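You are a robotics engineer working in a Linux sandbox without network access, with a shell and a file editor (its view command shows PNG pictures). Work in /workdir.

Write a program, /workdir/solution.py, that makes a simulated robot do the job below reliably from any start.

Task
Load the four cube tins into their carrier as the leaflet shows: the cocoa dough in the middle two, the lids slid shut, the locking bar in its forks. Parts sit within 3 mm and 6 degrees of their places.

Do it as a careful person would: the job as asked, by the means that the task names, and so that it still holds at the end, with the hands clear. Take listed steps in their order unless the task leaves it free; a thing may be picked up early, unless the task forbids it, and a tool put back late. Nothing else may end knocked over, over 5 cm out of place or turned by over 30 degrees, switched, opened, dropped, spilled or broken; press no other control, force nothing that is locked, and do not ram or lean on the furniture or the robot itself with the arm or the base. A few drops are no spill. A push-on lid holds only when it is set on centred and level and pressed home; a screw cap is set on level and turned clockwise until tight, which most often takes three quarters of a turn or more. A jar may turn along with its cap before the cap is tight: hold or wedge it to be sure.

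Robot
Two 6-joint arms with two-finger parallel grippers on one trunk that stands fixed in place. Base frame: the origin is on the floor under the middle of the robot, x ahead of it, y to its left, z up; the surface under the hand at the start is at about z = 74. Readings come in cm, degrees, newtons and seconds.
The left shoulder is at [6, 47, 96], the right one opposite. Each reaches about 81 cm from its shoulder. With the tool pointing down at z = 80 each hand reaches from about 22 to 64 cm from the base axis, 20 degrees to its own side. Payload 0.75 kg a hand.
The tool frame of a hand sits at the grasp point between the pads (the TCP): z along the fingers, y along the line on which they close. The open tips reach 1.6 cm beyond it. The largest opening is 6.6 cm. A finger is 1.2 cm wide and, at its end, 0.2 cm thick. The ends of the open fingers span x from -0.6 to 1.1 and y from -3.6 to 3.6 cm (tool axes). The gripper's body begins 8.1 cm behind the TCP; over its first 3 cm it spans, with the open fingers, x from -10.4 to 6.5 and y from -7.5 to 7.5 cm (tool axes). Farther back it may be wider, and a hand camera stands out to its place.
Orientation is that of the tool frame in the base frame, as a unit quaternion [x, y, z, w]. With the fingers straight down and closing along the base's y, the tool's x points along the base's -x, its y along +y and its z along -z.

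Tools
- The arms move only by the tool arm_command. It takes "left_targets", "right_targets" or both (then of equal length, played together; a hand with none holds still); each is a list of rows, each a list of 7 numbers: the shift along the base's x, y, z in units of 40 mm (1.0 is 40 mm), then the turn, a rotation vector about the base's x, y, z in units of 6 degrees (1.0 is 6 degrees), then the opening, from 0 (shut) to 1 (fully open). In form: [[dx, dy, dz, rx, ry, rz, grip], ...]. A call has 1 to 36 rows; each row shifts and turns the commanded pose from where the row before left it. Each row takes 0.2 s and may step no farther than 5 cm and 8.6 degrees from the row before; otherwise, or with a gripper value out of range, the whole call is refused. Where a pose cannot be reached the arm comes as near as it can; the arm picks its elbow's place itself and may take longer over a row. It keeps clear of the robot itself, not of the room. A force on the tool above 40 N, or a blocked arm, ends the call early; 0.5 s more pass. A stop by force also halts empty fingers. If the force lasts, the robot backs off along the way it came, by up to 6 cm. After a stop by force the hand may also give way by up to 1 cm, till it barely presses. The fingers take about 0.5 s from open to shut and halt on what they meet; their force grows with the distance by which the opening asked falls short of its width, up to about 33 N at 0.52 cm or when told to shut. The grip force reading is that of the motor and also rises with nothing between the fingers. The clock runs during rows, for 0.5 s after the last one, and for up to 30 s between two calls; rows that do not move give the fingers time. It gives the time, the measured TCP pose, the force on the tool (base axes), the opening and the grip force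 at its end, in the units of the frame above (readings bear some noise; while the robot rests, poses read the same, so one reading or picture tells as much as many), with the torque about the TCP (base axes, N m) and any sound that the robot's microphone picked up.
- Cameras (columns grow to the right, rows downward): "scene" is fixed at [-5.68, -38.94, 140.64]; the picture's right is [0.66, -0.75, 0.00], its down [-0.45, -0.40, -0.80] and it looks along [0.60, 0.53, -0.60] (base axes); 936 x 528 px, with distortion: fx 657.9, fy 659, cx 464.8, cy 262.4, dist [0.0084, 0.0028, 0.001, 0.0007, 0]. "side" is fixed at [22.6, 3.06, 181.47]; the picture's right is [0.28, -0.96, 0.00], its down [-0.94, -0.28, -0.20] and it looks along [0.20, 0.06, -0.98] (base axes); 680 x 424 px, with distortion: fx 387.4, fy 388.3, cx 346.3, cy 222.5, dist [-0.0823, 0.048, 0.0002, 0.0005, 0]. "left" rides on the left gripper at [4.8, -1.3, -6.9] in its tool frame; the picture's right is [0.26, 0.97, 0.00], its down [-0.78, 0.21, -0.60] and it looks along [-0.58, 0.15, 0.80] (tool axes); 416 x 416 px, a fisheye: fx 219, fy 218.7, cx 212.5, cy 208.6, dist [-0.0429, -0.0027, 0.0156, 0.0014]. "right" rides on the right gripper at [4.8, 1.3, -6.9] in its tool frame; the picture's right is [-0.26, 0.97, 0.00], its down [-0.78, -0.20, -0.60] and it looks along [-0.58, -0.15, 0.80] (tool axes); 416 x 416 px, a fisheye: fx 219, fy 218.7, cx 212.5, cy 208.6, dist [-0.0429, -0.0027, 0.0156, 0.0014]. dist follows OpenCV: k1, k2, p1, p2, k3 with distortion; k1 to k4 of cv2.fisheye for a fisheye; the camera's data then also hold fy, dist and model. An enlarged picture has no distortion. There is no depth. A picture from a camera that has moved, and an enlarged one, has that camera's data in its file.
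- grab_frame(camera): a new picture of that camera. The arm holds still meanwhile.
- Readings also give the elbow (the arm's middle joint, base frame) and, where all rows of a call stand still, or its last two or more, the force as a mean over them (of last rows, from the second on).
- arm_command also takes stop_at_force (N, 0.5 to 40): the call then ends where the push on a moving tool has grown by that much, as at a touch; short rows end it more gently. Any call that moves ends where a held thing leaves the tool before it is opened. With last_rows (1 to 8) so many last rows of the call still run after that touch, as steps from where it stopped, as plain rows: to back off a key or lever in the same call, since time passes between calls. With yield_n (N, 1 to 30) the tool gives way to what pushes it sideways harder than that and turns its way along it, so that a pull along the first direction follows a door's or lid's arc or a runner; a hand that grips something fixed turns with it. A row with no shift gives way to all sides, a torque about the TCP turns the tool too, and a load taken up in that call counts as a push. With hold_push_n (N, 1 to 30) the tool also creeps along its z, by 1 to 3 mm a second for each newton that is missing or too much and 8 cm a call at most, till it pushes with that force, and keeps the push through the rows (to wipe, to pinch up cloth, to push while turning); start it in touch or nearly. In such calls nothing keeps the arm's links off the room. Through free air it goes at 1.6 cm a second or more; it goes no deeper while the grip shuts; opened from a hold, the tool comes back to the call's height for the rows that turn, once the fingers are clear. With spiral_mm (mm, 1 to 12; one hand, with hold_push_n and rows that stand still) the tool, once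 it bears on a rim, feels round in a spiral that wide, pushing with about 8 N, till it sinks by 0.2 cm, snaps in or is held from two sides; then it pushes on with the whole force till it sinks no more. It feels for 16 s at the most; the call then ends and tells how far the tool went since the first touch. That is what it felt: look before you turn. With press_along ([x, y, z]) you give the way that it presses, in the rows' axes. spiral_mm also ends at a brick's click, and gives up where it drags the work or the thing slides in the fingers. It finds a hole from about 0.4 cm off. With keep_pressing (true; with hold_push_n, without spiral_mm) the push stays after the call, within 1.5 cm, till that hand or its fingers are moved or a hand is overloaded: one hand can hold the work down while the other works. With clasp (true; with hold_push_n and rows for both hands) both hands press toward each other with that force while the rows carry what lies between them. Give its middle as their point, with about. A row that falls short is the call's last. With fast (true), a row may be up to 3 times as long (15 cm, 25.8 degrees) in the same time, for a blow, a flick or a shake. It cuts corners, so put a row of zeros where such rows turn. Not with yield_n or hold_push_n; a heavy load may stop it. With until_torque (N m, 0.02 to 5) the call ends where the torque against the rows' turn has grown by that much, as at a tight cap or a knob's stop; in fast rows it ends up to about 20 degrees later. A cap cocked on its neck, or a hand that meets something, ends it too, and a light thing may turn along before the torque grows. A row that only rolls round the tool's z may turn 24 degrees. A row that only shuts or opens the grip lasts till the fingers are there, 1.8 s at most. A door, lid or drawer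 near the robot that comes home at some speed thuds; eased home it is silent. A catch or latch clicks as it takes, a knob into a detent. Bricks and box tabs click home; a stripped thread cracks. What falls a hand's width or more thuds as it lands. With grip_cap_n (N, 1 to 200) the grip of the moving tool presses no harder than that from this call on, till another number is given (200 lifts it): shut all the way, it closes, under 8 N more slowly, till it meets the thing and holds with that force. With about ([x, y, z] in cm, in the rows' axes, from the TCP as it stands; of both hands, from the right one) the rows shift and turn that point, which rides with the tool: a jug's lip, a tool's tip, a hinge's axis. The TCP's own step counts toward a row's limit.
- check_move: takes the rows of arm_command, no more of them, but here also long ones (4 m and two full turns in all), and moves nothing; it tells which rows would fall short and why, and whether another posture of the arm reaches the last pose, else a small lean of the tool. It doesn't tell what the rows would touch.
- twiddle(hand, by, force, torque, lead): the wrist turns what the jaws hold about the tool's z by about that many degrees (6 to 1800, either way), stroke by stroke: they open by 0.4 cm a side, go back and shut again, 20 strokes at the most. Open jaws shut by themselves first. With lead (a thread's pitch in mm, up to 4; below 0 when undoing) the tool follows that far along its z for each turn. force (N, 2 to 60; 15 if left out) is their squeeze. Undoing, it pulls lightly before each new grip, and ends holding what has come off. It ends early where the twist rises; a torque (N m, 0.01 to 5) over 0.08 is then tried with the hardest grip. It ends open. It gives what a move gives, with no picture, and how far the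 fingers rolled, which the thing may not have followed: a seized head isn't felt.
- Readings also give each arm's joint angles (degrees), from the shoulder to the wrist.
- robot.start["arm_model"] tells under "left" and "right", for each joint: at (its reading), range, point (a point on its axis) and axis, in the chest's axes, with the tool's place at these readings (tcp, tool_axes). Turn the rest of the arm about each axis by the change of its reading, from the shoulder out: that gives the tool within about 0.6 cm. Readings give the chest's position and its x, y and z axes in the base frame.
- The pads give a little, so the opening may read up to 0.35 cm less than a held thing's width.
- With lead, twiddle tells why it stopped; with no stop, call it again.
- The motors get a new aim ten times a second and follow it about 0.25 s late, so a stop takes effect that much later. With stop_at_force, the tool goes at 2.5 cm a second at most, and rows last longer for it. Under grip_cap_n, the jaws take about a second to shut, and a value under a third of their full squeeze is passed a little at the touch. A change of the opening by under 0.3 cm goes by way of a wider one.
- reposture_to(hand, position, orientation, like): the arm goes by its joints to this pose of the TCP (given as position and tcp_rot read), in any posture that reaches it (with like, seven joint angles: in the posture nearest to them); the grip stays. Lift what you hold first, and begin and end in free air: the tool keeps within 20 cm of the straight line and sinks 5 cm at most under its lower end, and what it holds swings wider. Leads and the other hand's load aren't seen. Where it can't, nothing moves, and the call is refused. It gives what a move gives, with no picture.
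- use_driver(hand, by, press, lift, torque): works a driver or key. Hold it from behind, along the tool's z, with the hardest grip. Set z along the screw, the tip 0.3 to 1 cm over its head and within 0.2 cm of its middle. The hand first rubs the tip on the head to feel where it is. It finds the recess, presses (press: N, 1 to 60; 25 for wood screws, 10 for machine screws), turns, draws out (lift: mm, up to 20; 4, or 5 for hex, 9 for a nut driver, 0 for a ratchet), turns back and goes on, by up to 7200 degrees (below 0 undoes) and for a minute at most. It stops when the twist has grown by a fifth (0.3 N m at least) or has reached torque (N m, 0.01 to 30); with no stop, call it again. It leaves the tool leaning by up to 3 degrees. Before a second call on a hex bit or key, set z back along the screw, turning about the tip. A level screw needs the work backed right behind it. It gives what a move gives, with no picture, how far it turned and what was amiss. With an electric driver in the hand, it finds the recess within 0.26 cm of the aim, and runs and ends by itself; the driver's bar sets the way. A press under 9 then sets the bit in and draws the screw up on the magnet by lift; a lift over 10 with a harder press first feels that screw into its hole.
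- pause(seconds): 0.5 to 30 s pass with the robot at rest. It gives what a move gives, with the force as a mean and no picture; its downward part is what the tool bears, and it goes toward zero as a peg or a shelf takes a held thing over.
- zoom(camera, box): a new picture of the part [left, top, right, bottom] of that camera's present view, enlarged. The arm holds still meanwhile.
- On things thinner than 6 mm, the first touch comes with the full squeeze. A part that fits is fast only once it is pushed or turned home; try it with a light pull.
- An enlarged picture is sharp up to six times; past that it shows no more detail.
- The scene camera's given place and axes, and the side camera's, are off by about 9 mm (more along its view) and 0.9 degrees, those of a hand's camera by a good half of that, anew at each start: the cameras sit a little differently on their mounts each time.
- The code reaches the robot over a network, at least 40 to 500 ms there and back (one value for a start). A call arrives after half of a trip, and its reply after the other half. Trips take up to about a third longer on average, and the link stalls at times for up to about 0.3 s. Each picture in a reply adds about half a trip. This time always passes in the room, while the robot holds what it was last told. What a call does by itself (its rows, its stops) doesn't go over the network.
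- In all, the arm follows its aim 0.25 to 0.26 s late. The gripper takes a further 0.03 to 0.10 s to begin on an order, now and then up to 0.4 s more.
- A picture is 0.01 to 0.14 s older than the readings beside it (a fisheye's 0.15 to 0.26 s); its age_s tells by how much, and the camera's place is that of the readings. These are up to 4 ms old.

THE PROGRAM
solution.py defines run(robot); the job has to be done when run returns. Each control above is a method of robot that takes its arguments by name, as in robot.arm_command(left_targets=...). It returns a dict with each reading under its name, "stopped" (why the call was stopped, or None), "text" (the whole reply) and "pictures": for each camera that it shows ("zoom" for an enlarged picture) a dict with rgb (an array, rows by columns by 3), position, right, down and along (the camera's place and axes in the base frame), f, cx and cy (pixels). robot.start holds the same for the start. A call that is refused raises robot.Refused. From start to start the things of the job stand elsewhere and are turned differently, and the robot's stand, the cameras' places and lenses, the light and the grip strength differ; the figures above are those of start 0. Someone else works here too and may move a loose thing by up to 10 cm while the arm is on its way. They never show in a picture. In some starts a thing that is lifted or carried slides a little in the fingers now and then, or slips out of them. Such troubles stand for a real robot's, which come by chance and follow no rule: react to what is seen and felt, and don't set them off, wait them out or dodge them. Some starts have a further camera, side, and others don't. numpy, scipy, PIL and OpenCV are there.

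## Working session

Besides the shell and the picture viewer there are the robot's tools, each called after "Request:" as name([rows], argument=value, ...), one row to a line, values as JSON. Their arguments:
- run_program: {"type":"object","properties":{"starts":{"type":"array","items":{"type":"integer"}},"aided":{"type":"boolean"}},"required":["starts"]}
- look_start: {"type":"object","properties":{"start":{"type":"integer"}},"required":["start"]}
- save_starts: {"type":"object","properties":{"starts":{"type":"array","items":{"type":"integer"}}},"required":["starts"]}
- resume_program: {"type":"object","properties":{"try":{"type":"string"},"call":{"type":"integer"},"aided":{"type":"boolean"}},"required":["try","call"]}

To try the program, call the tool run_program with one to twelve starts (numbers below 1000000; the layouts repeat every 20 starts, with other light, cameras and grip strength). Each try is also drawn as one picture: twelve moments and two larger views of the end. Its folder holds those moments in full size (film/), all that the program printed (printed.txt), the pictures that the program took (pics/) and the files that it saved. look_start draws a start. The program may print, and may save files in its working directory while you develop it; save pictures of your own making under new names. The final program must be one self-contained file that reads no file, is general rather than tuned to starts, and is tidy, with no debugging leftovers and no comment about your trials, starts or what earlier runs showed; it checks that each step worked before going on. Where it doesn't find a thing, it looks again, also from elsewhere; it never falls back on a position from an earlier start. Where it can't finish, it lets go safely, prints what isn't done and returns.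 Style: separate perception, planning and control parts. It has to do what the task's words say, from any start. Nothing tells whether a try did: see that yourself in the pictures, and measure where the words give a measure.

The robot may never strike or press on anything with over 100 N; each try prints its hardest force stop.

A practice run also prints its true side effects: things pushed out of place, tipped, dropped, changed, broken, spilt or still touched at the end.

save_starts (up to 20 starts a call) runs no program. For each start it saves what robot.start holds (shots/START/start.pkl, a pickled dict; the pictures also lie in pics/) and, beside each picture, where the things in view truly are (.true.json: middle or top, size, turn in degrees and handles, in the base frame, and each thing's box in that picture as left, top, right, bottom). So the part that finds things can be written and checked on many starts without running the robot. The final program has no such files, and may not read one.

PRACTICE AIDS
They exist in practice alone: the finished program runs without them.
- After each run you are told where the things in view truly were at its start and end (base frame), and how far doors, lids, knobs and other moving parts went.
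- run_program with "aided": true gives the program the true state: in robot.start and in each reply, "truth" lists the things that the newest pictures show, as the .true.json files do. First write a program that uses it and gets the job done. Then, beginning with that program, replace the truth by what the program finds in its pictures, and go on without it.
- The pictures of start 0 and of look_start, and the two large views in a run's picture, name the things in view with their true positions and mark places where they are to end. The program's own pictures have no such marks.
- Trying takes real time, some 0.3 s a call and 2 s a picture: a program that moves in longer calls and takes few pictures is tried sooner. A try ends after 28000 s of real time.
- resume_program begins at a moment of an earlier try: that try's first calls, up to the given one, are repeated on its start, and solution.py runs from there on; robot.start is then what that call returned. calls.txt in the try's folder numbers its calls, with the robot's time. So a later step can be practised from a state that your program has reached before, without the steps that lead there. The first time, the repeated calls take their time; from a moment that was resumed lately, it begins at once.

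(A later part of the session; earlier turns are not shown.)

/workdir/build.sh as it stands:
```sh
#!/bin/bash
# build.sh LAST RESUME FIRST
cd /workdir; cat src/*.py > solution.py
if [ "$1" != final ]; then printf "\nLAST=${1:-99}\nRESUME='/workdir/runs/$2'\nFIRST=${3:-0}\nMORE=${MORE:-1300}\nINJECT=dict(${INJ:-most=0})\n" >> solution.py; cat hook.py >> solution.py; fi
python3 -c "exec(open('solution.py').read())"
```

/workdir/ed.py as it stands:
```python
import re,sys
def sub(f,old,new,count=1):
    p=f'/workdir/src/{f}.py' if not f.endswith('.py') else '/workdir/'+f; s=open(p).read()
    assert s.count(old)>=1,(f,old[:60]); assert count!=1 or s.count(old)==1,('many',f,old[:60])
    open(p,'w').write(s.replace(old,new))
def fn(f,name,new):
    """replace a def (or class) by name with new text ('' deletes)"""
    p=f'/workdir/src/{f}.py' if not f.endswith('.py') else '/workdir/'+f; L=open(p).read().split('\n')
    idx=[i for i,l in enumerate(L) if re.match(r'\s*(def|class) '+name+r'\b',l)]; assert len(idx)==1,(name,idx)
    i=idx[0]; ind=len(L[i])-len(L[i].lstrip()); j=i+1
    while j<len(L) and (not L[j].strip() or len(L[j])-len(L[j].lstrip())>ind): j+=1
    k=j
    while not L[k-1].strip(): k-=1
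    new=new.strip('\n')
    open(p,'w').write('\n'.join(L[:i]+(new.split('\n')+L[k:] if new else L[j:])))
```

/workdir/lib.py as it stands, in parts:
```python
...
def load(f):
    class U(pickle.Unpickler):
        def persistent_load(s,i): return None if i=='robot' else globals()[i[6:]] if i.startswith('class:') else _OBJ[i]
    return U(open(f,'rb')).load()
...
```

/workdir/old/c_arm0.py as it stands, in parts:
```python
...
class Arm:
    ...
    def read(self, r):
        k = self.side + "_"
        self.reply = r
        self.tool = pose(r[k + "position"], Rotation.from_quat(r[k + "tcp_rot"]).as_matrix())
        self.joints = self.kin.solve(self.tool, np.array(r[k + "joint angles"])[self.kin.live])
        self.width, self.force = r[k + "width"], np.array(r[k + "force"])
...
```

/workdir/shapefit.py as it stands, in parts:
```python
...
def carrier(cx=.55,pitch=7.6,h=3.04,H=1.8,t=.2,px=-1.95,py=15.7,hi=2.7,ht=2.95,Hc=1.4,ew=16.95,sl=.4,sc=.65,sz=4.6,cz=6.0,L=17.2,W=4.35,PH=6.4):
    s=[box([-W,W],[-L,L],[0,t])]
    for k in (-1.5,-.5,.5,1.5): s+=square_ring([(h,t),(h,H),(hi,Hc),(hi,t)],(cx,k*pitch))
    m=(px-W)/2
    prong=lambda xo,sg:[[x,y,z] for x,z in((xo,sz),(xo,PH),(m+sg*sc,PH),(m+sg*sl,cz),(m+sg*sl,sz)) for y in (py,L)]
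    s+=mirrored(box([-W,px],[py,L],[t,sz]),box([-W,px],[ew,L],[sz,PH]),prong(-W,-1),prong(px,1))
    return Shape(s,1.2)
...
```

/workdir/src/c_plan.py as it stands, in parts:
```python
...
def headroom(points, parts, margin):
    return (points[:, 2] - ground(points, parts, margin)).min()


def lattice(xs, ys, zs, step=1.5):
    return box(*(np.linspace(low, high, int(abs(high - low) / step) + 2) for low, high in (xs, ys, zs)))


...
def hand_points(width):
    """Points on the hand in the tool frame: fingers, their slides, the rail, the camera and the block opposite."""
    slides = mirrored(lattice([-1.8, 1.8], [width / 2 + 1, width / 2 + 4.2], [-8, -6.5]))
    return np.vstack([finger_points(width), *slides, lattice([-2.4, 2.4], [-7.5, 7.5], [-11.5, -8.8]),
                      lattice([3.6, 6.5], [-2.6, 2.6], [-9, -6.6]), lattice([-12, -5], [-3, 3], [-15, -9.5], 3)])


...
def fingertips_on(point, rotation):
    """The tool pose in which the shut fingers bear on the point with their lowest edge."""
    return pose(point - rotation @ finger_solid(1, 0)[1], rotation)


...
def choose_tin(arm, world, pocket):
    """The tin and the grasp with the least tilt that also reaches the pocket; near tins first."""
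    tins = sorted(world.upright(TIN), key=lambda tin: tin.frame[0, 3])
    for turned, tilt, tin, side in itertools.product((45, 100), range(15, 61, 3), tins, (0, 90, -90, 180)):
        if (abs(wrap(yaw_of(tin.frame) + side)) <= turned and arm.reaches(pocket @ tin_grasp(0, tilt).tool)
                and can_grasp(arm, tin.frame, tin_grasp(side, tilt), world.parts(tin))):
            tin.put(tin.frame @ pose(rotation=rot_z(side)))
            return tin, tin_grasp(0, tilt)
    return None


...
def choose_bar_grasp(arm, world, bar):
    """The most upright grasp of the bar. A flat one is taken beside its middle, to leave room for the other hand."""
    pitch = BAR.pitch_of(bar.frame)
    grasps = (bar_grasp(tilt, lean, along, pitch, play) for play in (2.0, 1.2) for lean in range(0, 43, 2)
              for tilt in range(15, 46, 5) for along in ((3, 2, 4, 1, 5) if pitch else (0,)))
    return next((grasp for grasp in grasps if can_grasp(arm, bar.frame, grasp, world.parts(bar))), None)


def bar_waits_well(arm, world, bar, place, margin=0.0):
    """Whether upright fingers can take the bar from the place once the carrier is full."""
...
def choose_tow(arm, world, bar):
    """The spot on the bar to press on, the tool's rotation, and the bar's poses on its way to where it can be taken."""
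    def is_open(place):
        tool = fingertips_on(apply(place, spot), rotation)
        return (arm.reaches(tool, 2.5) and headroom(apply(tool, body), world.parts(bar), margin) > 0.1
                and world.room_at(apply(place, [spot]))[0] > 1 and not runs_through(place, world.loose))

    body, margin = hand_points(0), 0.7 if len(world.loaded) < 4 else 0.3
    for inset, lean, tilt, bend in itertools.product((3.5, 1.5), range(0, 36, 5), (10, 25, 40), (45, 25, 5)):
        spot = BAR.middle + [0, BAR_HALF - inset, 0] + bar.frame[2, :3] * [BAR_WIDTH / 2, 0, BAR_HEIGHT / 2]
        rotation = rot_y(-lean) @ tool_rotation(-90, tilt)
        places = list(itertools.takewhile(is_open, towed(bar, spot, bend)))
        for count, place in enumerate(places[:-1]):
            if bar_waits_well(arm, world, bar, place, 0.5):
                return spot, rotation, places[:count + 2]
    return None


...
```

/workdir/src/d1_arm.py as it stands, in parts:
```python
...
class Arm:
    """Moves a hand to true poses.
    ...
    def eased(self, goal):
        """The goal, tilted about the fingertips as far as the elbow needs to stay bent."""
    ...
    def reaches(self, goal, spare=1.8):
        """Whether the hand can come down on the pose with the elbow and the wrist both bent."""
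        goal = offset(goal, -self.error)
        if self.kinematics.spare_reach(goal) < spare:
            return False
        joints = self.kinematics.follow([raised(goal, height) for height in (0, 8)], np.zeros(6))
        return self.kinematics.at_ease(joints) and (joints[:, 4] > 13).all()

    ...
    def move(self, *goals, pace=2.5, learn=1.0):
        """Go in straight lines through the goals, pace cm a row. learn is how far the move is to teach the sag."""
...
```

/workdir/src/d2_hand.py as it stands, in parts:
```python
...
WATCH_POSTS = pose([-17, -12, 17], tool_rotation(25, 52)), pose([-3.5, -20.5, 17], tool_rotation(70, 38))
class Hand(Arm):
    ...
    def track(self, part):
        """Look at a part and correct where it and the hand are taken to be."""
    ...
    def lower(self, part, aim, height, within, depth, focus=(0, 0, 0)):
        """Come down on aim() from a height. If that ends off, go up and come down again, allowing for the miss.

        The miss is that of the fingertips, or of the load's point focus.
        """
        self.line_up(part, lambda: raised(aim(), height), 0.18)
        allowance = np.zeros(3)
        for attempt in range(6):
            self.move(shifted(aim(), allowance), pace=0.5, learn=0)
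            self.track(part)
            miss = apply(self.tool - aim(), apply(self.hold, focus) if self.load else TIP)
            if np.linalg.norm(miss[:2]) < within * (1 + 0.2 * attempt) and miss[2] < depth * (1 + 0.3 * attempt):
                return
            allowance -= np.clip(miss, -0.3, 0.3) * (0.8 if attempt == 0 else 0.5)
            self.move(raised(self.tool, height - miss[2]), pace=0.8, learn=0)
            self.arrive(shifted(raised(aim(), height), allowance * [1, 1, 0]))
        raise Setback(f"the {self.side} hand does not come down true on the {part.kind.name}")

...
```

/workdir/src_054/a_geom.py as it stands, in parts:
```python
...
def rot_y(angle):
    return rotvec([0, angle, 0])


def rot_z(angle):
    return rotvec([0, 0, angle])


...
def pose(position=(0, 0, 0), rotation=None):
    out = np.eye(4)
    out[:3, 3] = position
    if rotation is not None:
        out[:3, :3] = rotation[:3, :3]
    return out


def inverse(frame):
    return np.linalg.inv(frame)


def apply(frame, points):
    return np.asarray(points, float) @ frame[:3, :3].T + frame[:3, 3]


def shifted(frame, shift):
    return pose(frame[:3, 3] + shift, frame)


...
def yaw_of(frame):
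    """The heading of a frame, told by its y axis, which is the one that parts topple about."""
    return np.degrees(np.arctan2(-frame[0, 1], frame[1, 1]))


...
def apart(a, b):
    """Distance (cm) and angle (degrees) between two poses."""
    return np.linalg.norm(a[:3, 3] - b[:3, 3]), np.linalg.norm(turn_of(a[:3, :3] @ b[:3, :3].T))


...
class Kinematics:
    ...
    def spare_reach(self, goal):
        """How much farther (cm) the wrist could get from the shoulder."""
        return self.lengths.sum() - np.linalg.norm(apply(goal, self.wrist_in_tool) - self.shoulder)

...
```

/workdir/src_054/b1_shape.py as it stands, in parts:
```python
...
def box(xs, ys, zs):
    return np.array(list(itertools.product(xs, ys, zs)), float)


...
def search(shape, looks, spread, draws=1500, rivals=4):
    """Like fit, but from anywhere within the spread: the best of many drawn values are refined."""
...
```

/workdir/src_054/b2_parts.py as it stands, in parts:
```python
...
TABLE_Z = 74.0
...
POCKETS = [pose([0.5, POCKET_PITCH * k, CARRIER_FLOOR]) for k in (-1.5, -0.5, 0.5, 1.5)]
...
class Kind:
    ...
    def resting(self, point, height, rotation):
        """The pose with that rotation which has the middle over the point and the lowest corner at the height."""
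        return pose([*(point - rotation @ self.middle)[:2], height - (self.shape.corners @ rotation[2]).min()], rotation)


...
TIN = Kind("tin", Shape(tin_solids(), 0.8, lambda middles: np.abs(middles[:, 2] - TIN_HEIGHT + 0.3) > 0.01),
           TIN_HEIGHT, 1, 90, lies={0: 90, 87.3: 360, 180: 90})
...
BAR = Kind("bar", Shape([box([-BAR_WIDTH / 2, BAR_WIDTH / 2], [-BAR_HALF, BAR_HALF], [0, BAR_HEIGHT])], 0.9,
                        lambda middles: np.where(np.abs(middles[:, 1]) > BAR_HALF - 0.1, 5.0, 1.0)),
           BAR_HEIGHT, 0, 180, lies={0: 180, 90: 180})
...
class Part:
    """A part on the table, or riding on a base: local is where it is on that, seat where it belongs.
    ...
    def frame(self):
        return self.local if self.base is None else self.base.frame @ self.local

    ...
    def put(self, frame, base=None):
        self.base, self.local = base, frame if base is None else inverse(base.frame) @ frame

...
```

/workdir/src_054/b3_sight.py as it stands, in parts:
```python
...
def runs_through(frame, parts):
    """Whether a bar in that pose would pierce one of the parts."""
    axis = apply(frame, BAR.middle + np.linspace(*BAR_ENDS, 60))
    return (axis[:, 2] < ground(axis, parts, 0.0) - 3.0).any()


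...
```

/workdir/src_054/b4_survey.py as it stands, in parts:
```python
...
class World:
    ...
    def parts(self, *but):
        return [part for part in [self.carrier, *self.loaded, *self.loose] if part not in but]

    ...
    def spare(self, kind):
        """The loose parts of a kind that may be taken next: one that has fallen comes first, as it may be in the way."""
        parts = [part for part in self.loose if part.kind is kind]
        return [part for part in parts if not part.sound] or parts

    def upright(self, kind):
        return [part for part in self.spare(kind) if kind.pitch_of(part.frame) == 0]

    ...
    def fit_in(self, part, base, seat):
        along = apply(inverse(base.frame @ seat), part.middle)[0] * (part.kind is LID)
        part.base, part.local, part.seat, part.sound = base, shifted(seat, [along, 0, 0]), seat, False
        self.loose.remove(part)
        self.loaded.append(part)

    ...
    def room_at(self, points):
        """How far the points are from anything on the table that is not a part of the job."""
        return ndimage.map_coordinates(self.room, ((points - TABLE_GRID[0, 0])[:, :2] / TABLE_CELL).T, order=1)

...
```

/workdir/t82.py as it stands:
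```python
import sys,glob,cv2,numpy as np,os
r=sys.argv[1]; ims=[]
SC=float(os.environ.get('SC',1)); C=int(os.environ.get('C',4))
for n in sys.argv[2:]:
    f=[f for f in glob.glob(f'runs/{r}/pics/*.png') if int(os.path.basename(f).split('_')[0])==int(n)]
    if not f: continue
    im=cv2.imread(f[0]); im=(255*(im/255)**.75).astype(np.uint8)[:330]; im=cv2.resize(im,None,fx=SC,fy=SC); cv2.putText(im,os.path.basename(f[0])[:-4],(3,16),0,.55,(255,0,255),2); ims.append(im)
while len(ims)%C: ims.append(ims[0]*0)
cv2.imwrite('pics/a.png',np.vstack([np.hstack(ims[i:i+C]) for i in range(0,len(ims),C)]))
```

View /workdir/pics/a.png

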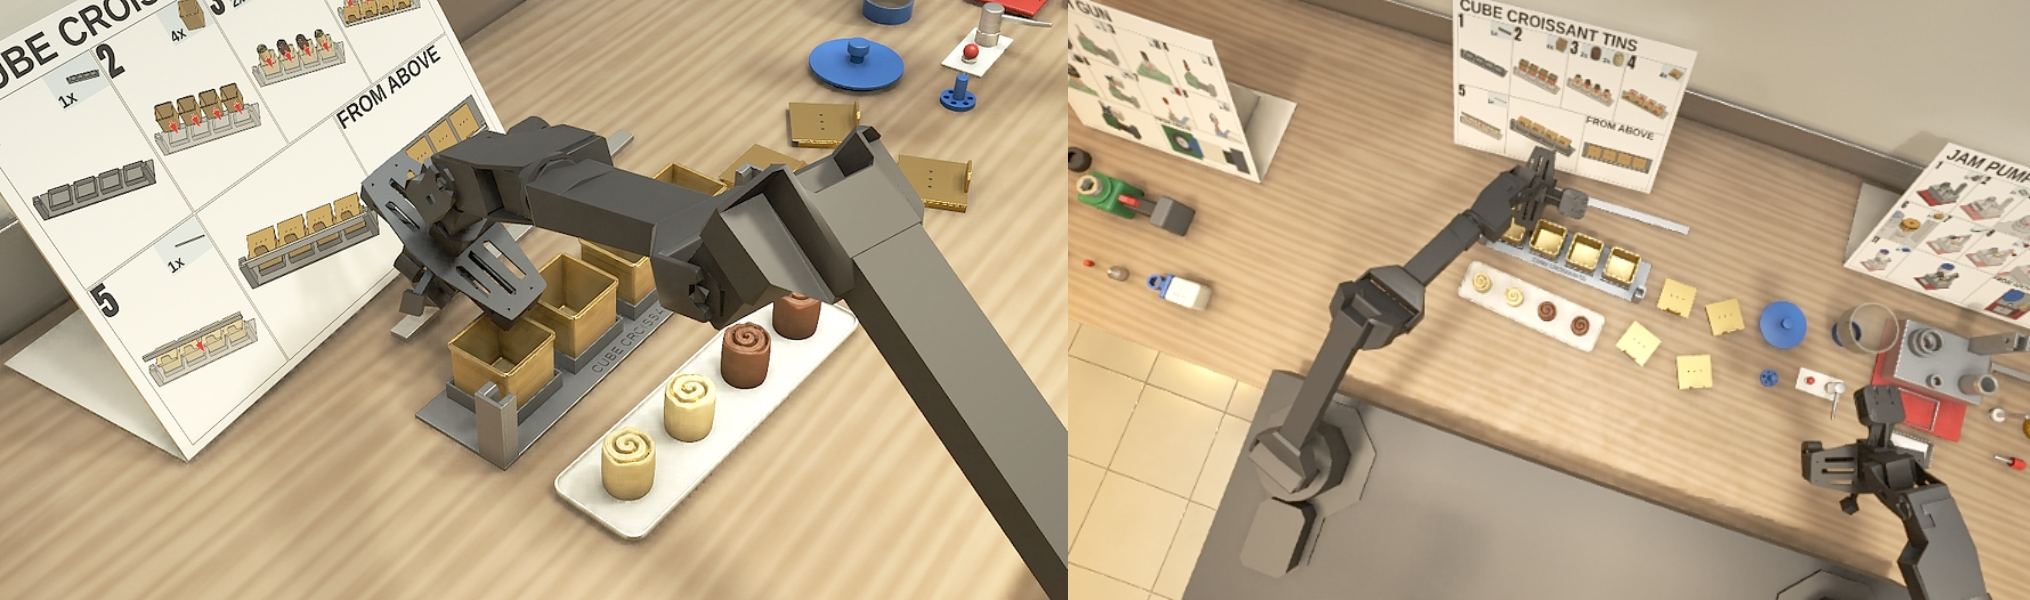

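```bash
cd /workdir && export OMP_NUM_THREADS=1 OPENBLAS_NUM_THREADS=1; cat lib.py; cat > t83.py <<'E'
from lib import *
import json,glob
T=pose([68.8,24.88,76.05],Rotation.from_quat([0.701,0.673,0.084,0.218]).as_matrix())
P=apply(T,hand_points(0)); tin=Part(TIN,pose([58.3,28.9,74.36],rot_z(-2)))
L=apply(inverse(tin.frame),P); m=(np.abs(L[:,:2])<3.3).all(1); print(L[m][np.argsort(L[m][:,2])[:6]])
for s in range(20):
    f=glob.glob(f'shots/{s}/pics/*scene.true.json')+glob.glob(f'shots/{s}/*scene.true.json')
    t=json.load(open(f[0])); t=t if isinstance(t,list) else next(v for v in t.values() if isinstance(v,list))
    print(s,[(x['name'][:4],x['centre'][:2]) for x in t if x['name'] in('tin carrier','locking bar')],[x['centre'][:2] for x in t if x['name']=='cube tin'])
E
python3 t83.py; ls runs/054_start4105/pics | grep png | sort -n | sed -n 5,60p | tr '\n' ' ' | sed 's/_left.png/L/g;s/_right.png/R/g'
```

```text
from dev import *
import time,sys
for f in sorted(glob.glob('/workdir/src/*.py')):
    if 'c_arm0' not in f: exec(compile(open(f).read(),f,'exec'))
np.set_printoptions(precision=2,floatmode='fixed',sign=' ')
KINDS={'tin carrier':CARRIER,'cube tin':TIN,'sliding lid':LID,'frozen plain dough roll':PLAIN,'frozen cocoa dough roll':COCOA,'locking bar':BAR}
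fr=lambda t: pose([*t['centre'][:2],t['foot_top_z'][0]],rot_z(t['yaw']+90))
_K={k.name:k for k in (CARRIER,TIN,LID,PLAIN,COCOA,BAR)}
_OBJ={**{n:k for n,k in _K.items()},**{n+'.shape':k.shape for n,k in _K.items()},'F1':FINGERS[1],'F-1':FINGERS[-1]}
def load(f):
    class U(pickle.Unpickler):
        def persistent_load(s,i): return None if i=='robot' else globals()[i[6:]] if i.startswith('class:') else _OBJ[i]
    return U(open(f,'rb')).load()
def rundir(r): return glob.glob(f'/workdir/runs/{r}*')[0] if not os.path.isdir(f'/workdir/runs/{r}') else f'/workdir/runs/{r}'
def sight(r,n):
    d=load(f'{rundir(r)}/s/{n:03d}.pkl'); d['pic']['rgb']=np.array(Image.open(f'{rundir(r)}/s/{n:03d}.png'))
    h=Hand.__new__(Hand); h.__dict__.update(d['hand']); h.world=W=World(); W.carrier,W.loaded,W.loose=d['parts']
    if W.carrier: W.carrier.local=pose(W.carrier.local[:3,3],rot_z(yaw_of(W.carrier.local)))
    st=start(0); h.kinematics=d.get('kin') or Kinematics(st['arm_model'][h.side],pose(st['chest position'],np.array(st['chest axes']).T))
    if 'motors' not in d['hand']: h.motors,h.offsets=d['hand']['joints'],np.zeros(6)
    S=Sight(View(d['pic']),h); S.reading=d['hand'].get('reading',S.reading)
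    h.look=lambda *a,**k: S; h.truth=d['truth']
    return S,h
def survey(f):
    r,ns,errs,C=pickle.load(open(f if '/' in f else f'/workdir/sv/{f}.pkl','rb')); SH=[sight(r,n) for n in ns]; W=SH[4][1].world
    W.carrier=W.carrier or Part(CARRIER,None); W.carrier.put(C)
    for (s,h),e in zip(SH,errs): s.error=e
    T={(t['name'],*t['centre']):t for s,h in SH for t in h.truth or [] if t['name'] in KINDS}
    return W,[s for s,h in SH],list(T.values())
Part.sound=True
Part.trusted=False
[[ 0.26  0.03  5.96]
 [ 0.20 -1.15  6.17]
 [ 0.15 -2.33  6.38]
 [ 1.49  0.07  6.53]
 [ 1.44 -1.11  6.75]
 [ 1.39 -2.29  6.96]]
0 [('tin ', [60.6, 17.5]), ('lock', [68.6, 20.3])] [[43.7, 40.1], [47.5, 48.8], [54.4, 40.8], [57.3, 54.0]]
1 [('tin ', [58.7, 17.1]), ('lock', [69.1, 15.2])] [[40.3, 35.2], [34.1, 43.2], [59.2, 39.2], [47.9, 43.5]]
2 [('tin ', [57.6, 17.1]), ('lock', [71.0, 22.9])] [[43.0, 39.6], [39.8, 50.1], [65.0, 45.0], [56.2, 44.0]]
3 [('tin ', [60.1, 17.8]), ('lock', [68.3, 19.8])] [[42.3, 39.4], [42.9, 52.2], [65.0, 44.5], [62.3, 53.9]]
4 [('tin ', [62.6, 16.8]), ('lock', [69.8, 24.3])] [[41.7, 39.1], [40.5, 50.9], [50.6, 39.2], [64.7, 48.3]]
5 [('tin ', [59.2, 16.5]), ('lock', [67.8, 12.0])] [[41.3, 41.2], [41.8, 50.7], [57.2, 40.7], [60.5, 51.6]]
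6 [('tin ', [61.1, 16.8]), ('lock', [69.5, 14.4])] [[35.4, 30.6], [48.5, 42.4], [61.3, 39.1], [64.1, 54.3]]
7 [('tin ', [62.2, 17.7]), ('lock', [70.5, 17.0])] [[48.3, 39.2], [38.6, 41.0], [59.8, 39.6], [60.0, 50.0]]
8 [('tin ', [62.1, 16.4]), ('lock', [69.3, 13.2])] [[44.4, 40.4], [40.2, 51.0], [59.0, 40.8], [56.1, 50.0]]
9 [('tin ', [56.8, 17.6]), ('lock', [67.4, 18.6])] [[46.0, 39.2], [48.0, 54.1], [61.0, 40.5], [60.1, 53.5]]
10 [('tin ', [60.3, 17.3]), ('lock', [70.3, 15.2])] [[39.6, 37.8], [48.2, 38.6], [63.4, 40.8], [69.7, 49.7]]
11 [('tin ', [56.6, 17.2]), ('lock', [67.4, 12.6])] [[39.9, 36.1], [48.2, 48.9], [51.2, 39.5], [69.0, 46.3]]
12 [('tin ', [59.6, 16.8]), ('lock', [70.0, 22.9])] [[43.5, 40.2], [45.7, 53.0], [52.4, 40.6], [56.3, 53.9]]
13 [('tin ', [62.0, 17.2]), ('lock', [70.1, 17.5])] [[44.6, 38.0], [45.6, 48.4], [64.5, 40.5], [56.9, 51.4]]
14 [('tin ', [62.6, 17.1]), ('lock', [70.4, 22.5])] [[40.6, 40.1], [47.6, 54.0], [58.4, 39.7], [59.7, 51.8]]
15 [('tin ', [56.3, 17.4]), ('lock', [67.1, 12.6])] [[42.8, 36.2], [47.7, 52.1], [65.6, 43.6], [58.6, 52.9]]
16 [('tin ', [56.7, 16.8]), ('lock', [64.3, 9.5])] [[47.4, 38.2], [43.6, 50.1], [65.6, 44.9], [55.1, 53.1]]
17 [('tin ', [61.1, 16.8]), ('lock', [71.3, 26.2])] [[40.2, 37.6], [44.3, 51.8], [64.7, 40.3], [62.0, 48.8]]
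18 [('tin ', [56.4, 17.2]), ('lock', [67.2, 12.5])] [[41.2, 38.0], [39.7, 50.7], [65.1, 44.1], [54.6, 44.2]]
19 [('tin ', [61.1, 16.7]), ('lock', [69.7, 14.4])] [[45.2, 38.5], [35.3, 38.6], [58.3, 39.0], [56.8, 51.5]]
012L 015L 017L 020L 022L 026R 029R 033R 035R 038R 042L 045L 047L 053L 055L 057L 076L 078L 081L 083L 085L 089R 092R 097L 099L 102L 104L 108L 122L 124L 127L 129L 131L 135R 137R 141L 143L 145L 150L 152L 154L 156L 161L 163L 165L 167L 170L 174L 176L 187L 189L 191L 193L 195L 199R 201R 
```

```bash
cd /workdir && SC=0.7 C=5 python3 t82.py 054_start4105 33 38 42 45 47 53 55 57 81 83 97 104 108 127 145; sed -n '22,70p' runs/054_start4105/calls.txt | awk '{printf "%s:%s%s ",$1,$2,($4=="grab_frame"?"g":"")}'
```

```text
22:48.1 23:48.2g 24:50.4 25:84.1 26:84.3g 27:87.1 28:87.2g 29:91.1 30:91.2g 31:98.7 32:102.4 33:102.6g 34:105.2 35:105.3g 36:109.2 37:109.3g 38:116.8 39:118.6 40:123.3 41:123.5g 42:126.2 43:126.4g 44:128.4 45:128.9g 46:130.4 47:131.7 48:134.4 49:136.7 50:139.4 51:140.6 52:141.8 53:144.3 54:145.3 55:146.6 56:148.3 57:152.7 58:154.8 59:158.1 60:158.2g 61:162.4 62:162.6g 63:166.7 64:166.9g 65:171.1 66:171.2g 67:175.4 68:175.6g 69:177.9 70:182.4 
```

View /workdir/pics/a.png

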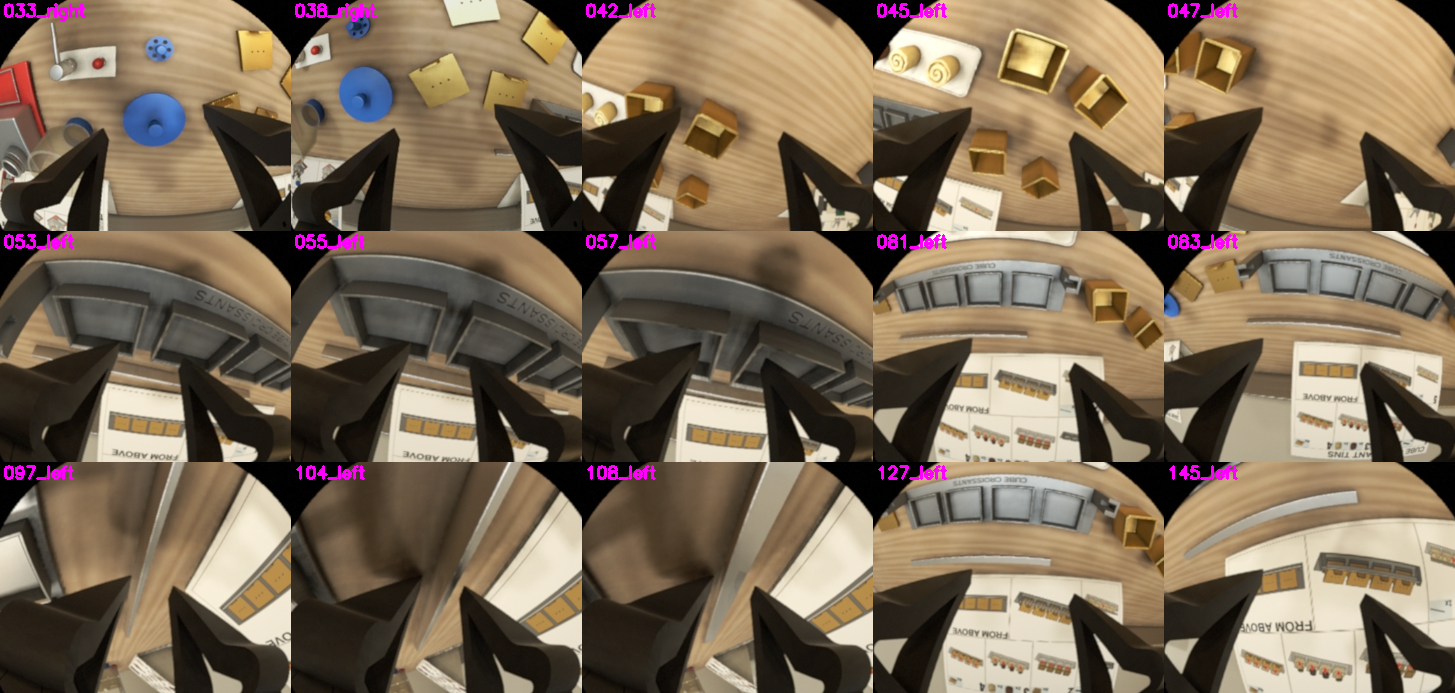

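```bash
cd /workdir && SC=0.8 C=5 python3 t82.py 054_start4105 97 99 102 104 108; for n in 097 099 102 104 108; do cut -c1-170 runs/054_start4105/pics/${n}_left.json; done;  sed -n '74,100p' runs/054_start4105/calls.txt | awk '{printf "%s:%s%s ",$1,$2,($4=="grab_frame"?"g":"")}'; echo; grep -h -A12 "== fetch_bar" runs/05[13]_start{85,65}/log.txt runs/04*_start{45,65}/log.txt 2>/dev/null | cut -c1-150 | head -60
```

```text
{"position": [64.17, 20.16, 82.32], "right": [0.9305, 0.1895, 0.3135], "down": [-0.1997, -0.455, 0.8678], "along": [0.307, -0.8702, -0.3856], "f": 219.0, "cx": 212.5, "cy
{"position": [64.03, 19.53, 81.44], "right": [0.8989, 0.212, 0.3835], "down": [-0.2619, -0.4418, 0.8581], "along": [0.3514, -0.8717, -0.3416], "f": 219.0, "cx": 212.5, "c
{"position": [64.16, 19.7, 81.09], "right": [0.8981, 0.2203, 0.3806], "down": [-0.2557, -0.4424, 0.8596], "along": [0.3577, -0.8694, -0.341], "f": 219.0, "cx": 212.5, "cy
{"position": [64.06, 19.72, 79.23], "right": [0.8989, 0.2191, 0.3794], "down": [-0.2556, -0.4409, 0.8604], "along": [0.3559, -0.8703, -0.3404], "f": 219.0, "cx": 212.5, "
{"position": [64.95, 19.79, 78.99], "right": [0.8888, 0.2205, 0.4018], "down": [-0.2839, -0.4232, 0.8604], "along": [0.3598, -0.8788, -0.3135], "f": 219.0, "cx": 212.5, "
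74:189.3 75:217.2 76:223.5 77:223.7g 78:226.6 79:226.8g 80:229.5 81:229.7g 82:231.6 83:231.7g 84:233.5 85:236.2 86:238.1 87:238.2g 88:239.6 89:240.9 90:242.2 91:243.3 92:245.8 93:246.9 94:248.2 95:250.7 96:257.1 97:259.0 98:262.3 99:262.4g 100:266.4 
[ 64] == fetch_bar 0 t 153.1 real 389
[ 65] l grip 2.6 -> 2.58
[ 67] l track bar {68.1 12.2 -0.7 sh 0.69 de [-0.13 -0.23 -0.02] } 0.67 tip [-0.69  0.32  3.85]
[ 69] l track bar {68.2 12.2 -0.7 sh 0.56 de [-0.11 -0.10 -0.01] } 0.63 tip [-0.04 -0.04  3.78]
[ 71] l track bar {68.2 12.2 -0.7 sh 0.59 de [-0.17 -0.16 -0.13] } 0.68 tip [ 0.05 -0.04  3.21]
[ 73] l track bar {68.1 12.2 -0.4 sh 0.70 de [-0.21 -0.52 -0.22] } 0.60 tip [ 0.15 -0.07  1.46]
[ 77] l track bar {68.4 12.2 -1.5 sh 0.71 de [-0.02  0.18  0.41] } 0.56 tip [-0.37  0.21  1.41]
[ 81] l track bar {68.1 12.2 -0.4 sh 0.68 de [-0.28 -0.44 -0.33] } 0.66 tip [ 0.48 -0.12  1.19]
[ 85] l track bar {68.3 12.2 -1.3 sh 0.71 de [-0.08  0.08  0.26] } 0.58 tip [-0.10  0.06  1.36]
[ 87] l grip 0.0 -> 0.55
[ 89]   HOLD bar dtip [-0.07  0.01  0.07] turn [ 0.05 -0.42  0.31] 0.45
[ 96] l grip 2.55 -> 2.55
[ 98] l track bar {38.1 19.0 0.5 sh 0.68 de [ 0.01 -0.15  0.29] } 0.63 tip [ 0.46 -0.26  5.90]
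--
[ 60] == fetch_bar 0 t 154.0 real 355
[ 61] l grip 2.6 -> 2.59
[ 63] l track bar {68.1 12.2 -0.6 sh 0.71 de [-0.23  0.32  0.16] } 0.64 tip [-0.73  0.32  3.93]
[ 65] l track bar {68.2 12.2 -0.6 sh 0.63 de [-0.24  0.32  0.03] } 0.64 tip [-0.16 -0.18  3.28]
[ 67] l track bar {68.2 12.2 -0.6 sh 0.63 de [-0.26  0.31  0.01] } 0.65 tip [-0.05 -0.06  3.12]
[ 69] l track bar {68.3 12.2 -1.2 sh 0.72 de [-0.16  0.72  0.36] } 0.63 tip [-0.08  0.03  1.44]
[ 73] l track bar {68.3 12.2 -1.1 sh 0.71 de [-0.16  0.73  0.31] } 0.58 tip [ 0.20 -0.05  1.38]
[ 75] l grip 0.0 -> 0.53
[ 84] l grip 2.53 -> 2.51
[ 86] l track bar {38.2 19.0 0.4 sh 0.69 de [-0.09  0.49  0.40] } 0.59 tip [ 0.06 -0.12  5.66]
[ 86] == start_afresh 0 t 224.7 real 410
[ 90] r grip 6.6 -> 6.6
[ 94] l grip 6.6 -> 6.61
--
[ 62] == fetch_bar 0 t 152.7 real 495
[ 63] l grip 2.6 -> 2.54
[ 65] l track bar {68.1 12.1 -1.0 sh 0.71 de [-0.32  0.30  0.03] } 0.61 tip [-0.65  0.39  3.63]
[ 67] l track bar {68.1 12.1 -1.0 sh 0.61 de [-0.32  0.30  0.04] } 0.60 tip [-0.30 -0.19  3.41]
[ 69] l track bar {68.1 12.1 -0.9 sh 0.56 de [-0.33  0.19  0.01] } 0.60 tip [ 0.05 -0.14  3.23]
[ 71] l track bar {68.4 12.1 -1.8 sh 0.71 de [-0.10  0.85  0.37] } 0.59 tip [-0.25 -0.18  1.62]
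[ 75] l track bar {68.4 12.1 -1.8 sh 0.72 de [-0.12  0.80  0.20] } 0.59 tip [0.23 0.03 1.44]
[ 77] l grip 0.0 -> 0.51
[ 86] l grip 2.51 -> 2.53
[ 88] l track bar {38.0 19.0 0.4 sh 0.69 de [-0.06  0.87  0.13] } 0.62 tip [ 0.29 -0.27  5.45]
[ 88] == start_afresh 0 t 228.0 real 587
[ 92] r grip 6.6 -> 6.58
[ 96] l grip 6.6 -> 6.59
```

View /workdir/pics/a.png

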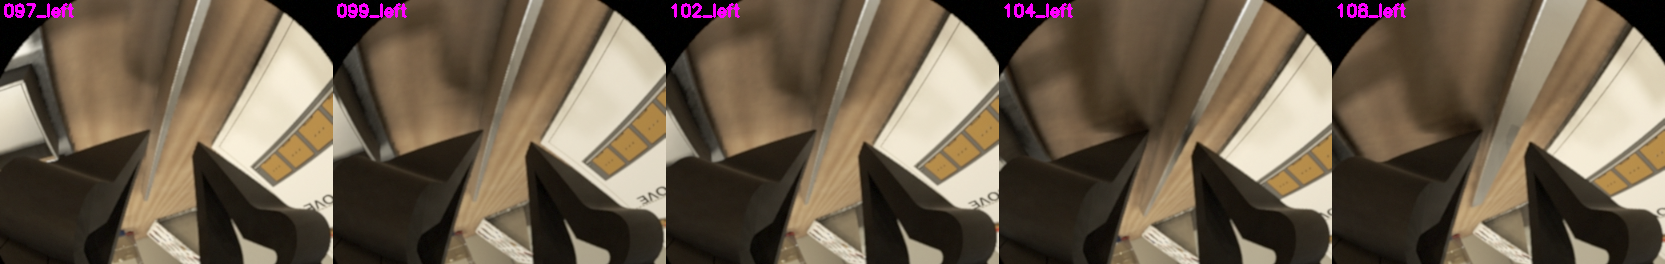

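```bash
cd /workdir && export OMP_NUM_THREADS=1 OPENBLAS_NUM_THREADS=1; cat > t84.py <<'E'
from lib import *
import re
rows=[]
for f in sorted(glob.glob('runs/0[45]*/log.txt')):
    L=open(f).read().split('\n')
    for i,l in enumerate(L):
        if '== fetch_bar' in l or '== lock' in l:
            seq=[]
            for m in L[i+1:i+25]:
                if 'grip 0.0' in m or '==' in m or 'SETBACK' in m: break
                if 'track bar' in m and 'tip' in m:
                    seq.append([float(x) for x in re.findall(r'-?\d+\.\d+',m)])
            if not seq: continue
            a=np.array(seq); low=np.flatnonzero(a[:,-1]<a[0,-1]-1.6)
            if len(low) and low[0]>0:
                k=low[0]; rows.append([ 'fetch' in l, a[k,0]-a[k-1,0], a[k,2]-a[k-1,2], a[k,4]-a[k-1,4],a[k,7],a[k,8],a[k,9],len(low)])
R=np.array(rows)
for w in (1,0):
    r=R[R[:,0]==w]; print('fetch' if w else 'lock',len(r),'\n mean',r.mean(0),'\n sd',r.std(0),'\n max',np.abs(r).max(0),'descents',np.bincount(r[:,-1].astype(int)))
class Rb:
    start=start(0)
h=Arm(Rb,'right')
for x in (46,50,54,58,62,66):
    o=[]
    for y in (8,17,22,26,30,34,38):
        s=[]
        for p in WATCH_POSTS:
            g=pose([x,y,74])@p
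            try: e=h.eased(g); s.append('%4.1f/%2.0f'%(h.kinematics.spare_reach(g),apart(e,g)[1]))
            except Setback: s.append('%4.1f/XX'%h.kinematics.spare_reach(g))
        o.append(' '.join(s))
    print(x,' | '.join(o))
E
python3 t84.py
```

```text
fetch 86 
 mean [ 1.00  0.04 -0.15 -0.03  0.68 -0.04  0.02  1.30] 
 sd [ 0.00  0.10  0.35  0.09  0.06  0.14  0.08  0.65] 
 max [ 1.00  0.50  1.50  0.39  0.81  0.51  0.22  5.00] descents [  0  65  19   0   1   1]
lock 70 
 mean [ 0.00  0.07 -0.07  0.01  0.62 -0.21  0.03  3.16] 
 sd [ 0.00  0.11  0.27  0.19  0.05  0.16  0.11  1.14] 
 max [ 0.00  0.60  0.70  0.83  0.80  0.71  0.43  7.00] descents [  0   2  14  37  11   3   0   3]
46 22.5/ 0 19.5/ 0 | 13.8/ 0 13.9/ 0 |  9.0/ 0 10.4/ 0 |  5.1/ 0  7.3/ 0 |  1.1/ 1  4.2/ 0 | -2.8/19  1.0/ 1 | -6.7/XX -2.4/12
50 21.4/ 0 16.3/ 0 | 12.9/ 0 11.1/ 0 |  8.1/ 0  7.7/ 0 |  4.3/ 0  4.8/ 0 |  0.4/ 3  1.8/ 0 | -3.5/24 -1.3/ 8 | -7.4/XX -4.5/20
54 19.9/ 0 13.0/ 0 | 11.7/ 0  8.1/ 0 |  7.0/ 0  4.9/ 0 |  3.3/ 0  2.1/ 0 | -0.6/ 8 -0.7/ 6 | -4.4/XX -3.7/17 | -8.2/XX -6.8/32
58 18.1/ 0  9.6/ 0 | 10.2/ 0  4.9/ 0 |  5.6/ 0  1.9/ 0 |  2.0/ 0 -0.7/ 6 | -1.8/13 -3.4/16 | -5.5/XX -6.3/29 | -9.3/XX -9.3/XX
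62 16.0/ 0  6.1/ 0 |  8.4/ 0  1.7/ 0 |  4.0/ 0 -1.2/ 8 |  0.4/ 3 -3.6/16 | -3.2/22 -6.3/28 | -6.9/XX -9.0/XX | -10.6/XX -11.9/XX
66 13.7/ 0  2.5/ 0 |  6.4/ 0 -1.6/ 9 |  2.2/ 0 -4.3/19 | -1.3/11 -6.7/31 | -4.9/XX -9.2/XX | -8.5/XX -11.8/XX | -12.1/XX -14.6/XX
```

```bash
cd /workdir && cat > solution.py <<'E'
import numpy as np
def run(robot):
    robot.zoom(camera="scene",box=[370,215,470,315])
    r=robot.arm_command(left_targets=[[0,0,0.2,0,0,0,0]]*8+[[0,0,0,0,0,0,0]]*2)
    print(r["left_position"],r["left_tcp_rot"])
    r=robot.arm_command(left_targets=[[-0.3,0.3,0.2,0,0,0,0]]*8+[[-0.2,0,0,0.2,0.5,0.9,0]]*8+[[0,0,0,0,0,0,0]]*2)
    print(r["left_position"],r["left_tcp_rot"])
    robot.zoom(camera="scene",box=[230,150,470,390])
E
```

```text
(no output)
```

Request:
resume_program(try="054_start4105", call=384)

```text
start 4105: the program ran to its end; ended at 914 s after 4 calls; force stops 0; side effects: none; picture: runs/056_start4105/film.png
truly, at the start (base frame, cm): tin carrier middle [59.2, 16.5, 77.2], turned -88.0 degrees; cube tin middle [41.3, 41.2, 76.7], turned -85.0 degrees; frozen plain dough roll middle [45.9, 31.0, 76.4], turned -95.0 degrees; sliding lid middle [44.7, -1.8, 75.4], turned -110.0 degrees; cube tin middle [41.8, 50.7, 76.7], turned -101.0 degrees; frozen cocoa dough roll middle [44.7, 17.0, 76.4], turned -25.0 degrees; sliding lid middle [42.9, -13.9, 75.4], turned -69.0 degrees; cube tin middle [57.2, 40.7, 76.7], turned -74.0 degrees; frozen cocoa dough roll middle [44.1, 10.1, 76.4], turned 45.0 degrees; sliding lid middle [55.8, -6.4, 75.4], turned -91.0 degrees; cube tin middle [60.5, 51.6, 76.7], turned -115.0 degrees; frozen plain dough roll middle [45.3, 24.0, 76.4], turned 115.0 degrees; sliding lid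 middle [55.3, -16.6, 75.4], turned -59.0 degrees; locking bar middle [67.8, 12.0, 74.8], turned -90.0 degrees; dough tray middle [45.0, 20.5, 74.4], turned -95.0 degrees; valve cage middle [46.5, -28.5, 75.5], turned -90.0 degrees
truly, at the end (base frame, cm): tin carrier middle [57.3, 17.5, 77.2], turned -93.0 degrees; cube tin middle [57.6, 13.8, 77.1], turned -92.0 degrees; frozen plain dough roll middle [45.9, 31.0, 76.4], turned -95.0 degrees; sliding lid middle [44.7, -1.8, 75.4], turned -110.0 degrees; cube tin middle [57.9, 21.3, 77.1], turned -93.0 degrees; frozen cocoa dough roll middle [44.7, 17.0, 76.4], turned -25.0 degrees; sliding lid middle [42.9, -13.9, 75.4], turned -69.0 degrees; cube tin middle [57.3, 6.1, 77.1], turned -93.0 degrees; frozen cocoa dough roll middle [44.1, 10.1, 76.4], turned 45.0 degrees; sliding lid middle [55.8, -6.4, 75.4], turned -91.0 degrees; cube tin middle [58.3, 28.9, 77.1], turned -92.0 degrees; frozen plain dough roll middle [45.3, 24.0, 76.4], turned 115.0 degrees; sliding lid middle [55.3, -16.6, 75.4], turned -59.0 degrees; locking bar middle [69.2, 12.1, 74.3], turned -88.0 degrees; dough tray middle [45.0, 20.5, 74.4], turned -95.0 degrees; valve cage middle [46.5, -28.5, 75.5], turned -90.0 degrees
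[68.4, 25.0, 79.73] [0.704, 0.676, 0.076, 0.204]
[52.91, 34.59, 88.87] [0.427, 0.901, 0.075, -0.028]
```

```bash
cd /workdir && ./build.sh final; cat > t85.py <<'E'
from lib import *
import json
fs=sorted(glob.glob('runs/056_start4105/pics/*zoom.png')); ims=[]
for k,f in enumerate(fs):
    im=cv2.imread(f); im=(255*(im/255)**.5).astype(np.uint8); j=json.load(open(f[:-3]+'json'))
    if k==0:
        ims.append(im.copy())
        T=pose([68.8,24.88,76.05],Rotation.from_quat([0.701,0.673,0.084,0.218]).as_matrix())
        R=np.array([j['right'],j['down'],j['along']])
        for P,c in ((apply(T,hand_points(0)),(0,255,0)),(apply(pose([58.3,28.9,74.36],rot_z(-2)),box([-2.9,2.9],[-2.9,2.9],[5.4])),(0,0,255))):
            q=(P-j['position'])@R.T
            for u in q: cv2.circle(im,(int(j['f']*u[0]/u[2]+j['cx']),int(j['f']*u[1]/u[2]+j['cy'])),2,c,-1)
    ims.append(im)
cv2.imwrite('pics/a.png',np.hstack([cv2.resize(i,(560,560)) for i in ims]))
E
python3 t85.py
```

```text
(no output)
```

View /workdir/pics/a.png

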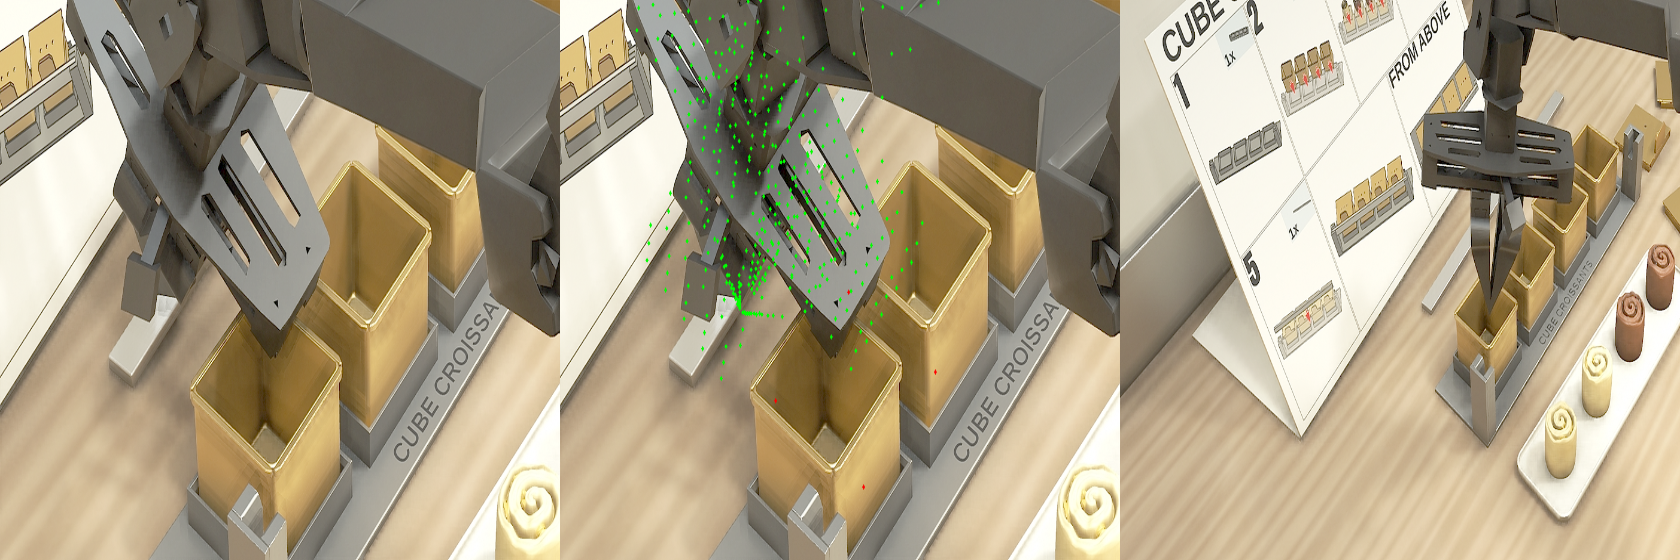

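```bash
cd /workdir && export OMP_NUM_THREADS=1 OPENBLAS_NUM_THREADS=1; python3 - <<'E'
from ed import *
sub('c_plan','''lattice([-2.4, 2.4], [-7.5, 7.5], [-11.5, -8.8])''','''lattice([-2.4, 2.4], [-7.5, 7.5], [-11.5, -8.4])''')
sub('c_plan','''    """The spot on the bar to press on, the tool's rotation, and the bar's poses on its way to where it can be taken."""
    def is_open(place):
        tool = fingertips_on(apply(place, spot), rotation)
        return (arm.reaches(tool, 2.5) and headroom(apply(tool, body), world.parts(bar), margin) > 0.1
                and world.room_at(apply(place, [spot]))[0] > 1 and not runs_through(place, world.loose))

    body, margin = hand_points(0), 0.7 if len(world.loaded) < 4 else 0.3
''','''    """The spot on the bar to press on, the tool's rotation, and the bar's poses on its way to where it can be taken.

    The hand gives way as it presses, so its body is taken to hang lower, lest it hook into a tin.
    """
    def is_open(place):
        tool = fingertips_on(apply(place, spot), rotation)
        return (arm.reaches(tool, 2.5) and headroom(apply(tool, body) - droop, world.parts(bar), 0.7) > 0.1
                and world.room_at(apply(place, [spot]))[0] > 1 and not runs_through(place, world.loose))

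    body = hand_points(0)
    droop = np.outer(body[:, 2] < -6, [0, 0, 0.7])
''')
sub('c_plan','''    """The tin and the grasp with the least tilt that also reaches the pocket; near tins first."""
    tins = sorted(world.upright(TIN), key=lambda tin: tin.frame[0, 3])
''','''    """The tin and the grasp with the least tilt that also reaches the pocket.

    Near tins come first, unless the far ones stand in the way of a bar that has yet to be drawn out.
    """
    stranded = any(not bar_waits_well(arm, world, bar, bar.frame) for bar in world.spare(BAR))
    tins = sorted(world.upright(TIN), key=lambda tin: tin.frame[0, 3], reverse=stranded)
''')
sub('d2_hand','''            self.move(shifted(aim(), allowance), pace=0.5, learn=0)
            self.track(part)
''','''            self.move(shifted(aim(), allowance), pace=0.5, learn=0)
            if part.kind is not BAR:  # seen from so low, its face mirrors the table
                self.track(part)
''')
E
cat > t86.py <<'E'
from lib import *
import re
fs={}
for f in sorted(glob.glob('runs/05[13]*/log.txt')):
    s=int(re.search(r'start(\d+)',f)[1])
    m=re.search(r'\[ *(\d+)\] == (fetch_bar|load_tin)',open(f).read())
    if m: fs[s%20]=f[:-7]+f'state{m[1]}.pkl'
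for s in sorted(fs)[int(sys.argv[1])::2]:
    out=[]
    for dx in (1.6,-1.2):
        job=load(fs[s])[1]; W=job.world; h=job.left; bar=W.spare(BAR)[0]
        bar.put(BAR.resting(bar.middle+[dx,0,0],TABLE_Z,rot_z(yaw_of(bar.frame))@rot_y(90))); o=''
        for k in range(5):
            if bar_waits_well(h,W,bar,bar.frame): o+='W'
            elif k==0 and choose_bar_grasp(h,W,bar): o+='F'
            elif (c:=choose_tow(h,W,bar)): o+='T'
            else: o+='.'
            if k<4:
                c=choose_tin(h,W,W.carrier.frame@POCKETS[k])
                if not c: o+='!'; break
                W.fit_in(c[0],W.carrier,POCKETS[k]); c[0].sound=True
        out.append(o)
    print(s,*out,flush=True)
E
time (python3 t86.py 0 > o0.txt & python3 t86.py 1 > o1.txt; wait); sort -n o0.txt o1.txt
```

```text
0 .TTTT .TTTT
1 TTTTT .TTTT
2 ..... .TTTT
3 ..TTT ..TTT
4 .TTTT .TTTT
5 ..TT. .TTTT
6 ..TTT ..TTT
7 ....T ....T
8 ..... ..TT.
9 ..TTT ..TTT
10 ..TT. ..TTT
11 .TTTT TTTTT
13 ..TTT ..TTT
14 ....T .TTTT
15 .TTTT F.TTT
16 .TTTT F.TT.
17 ..TTT ..TTT
18 .TTTT .TTTT
19 ..TT. TTTTT
real	1m1.090s
user	1m58.896s
sys	0m0.170s
```

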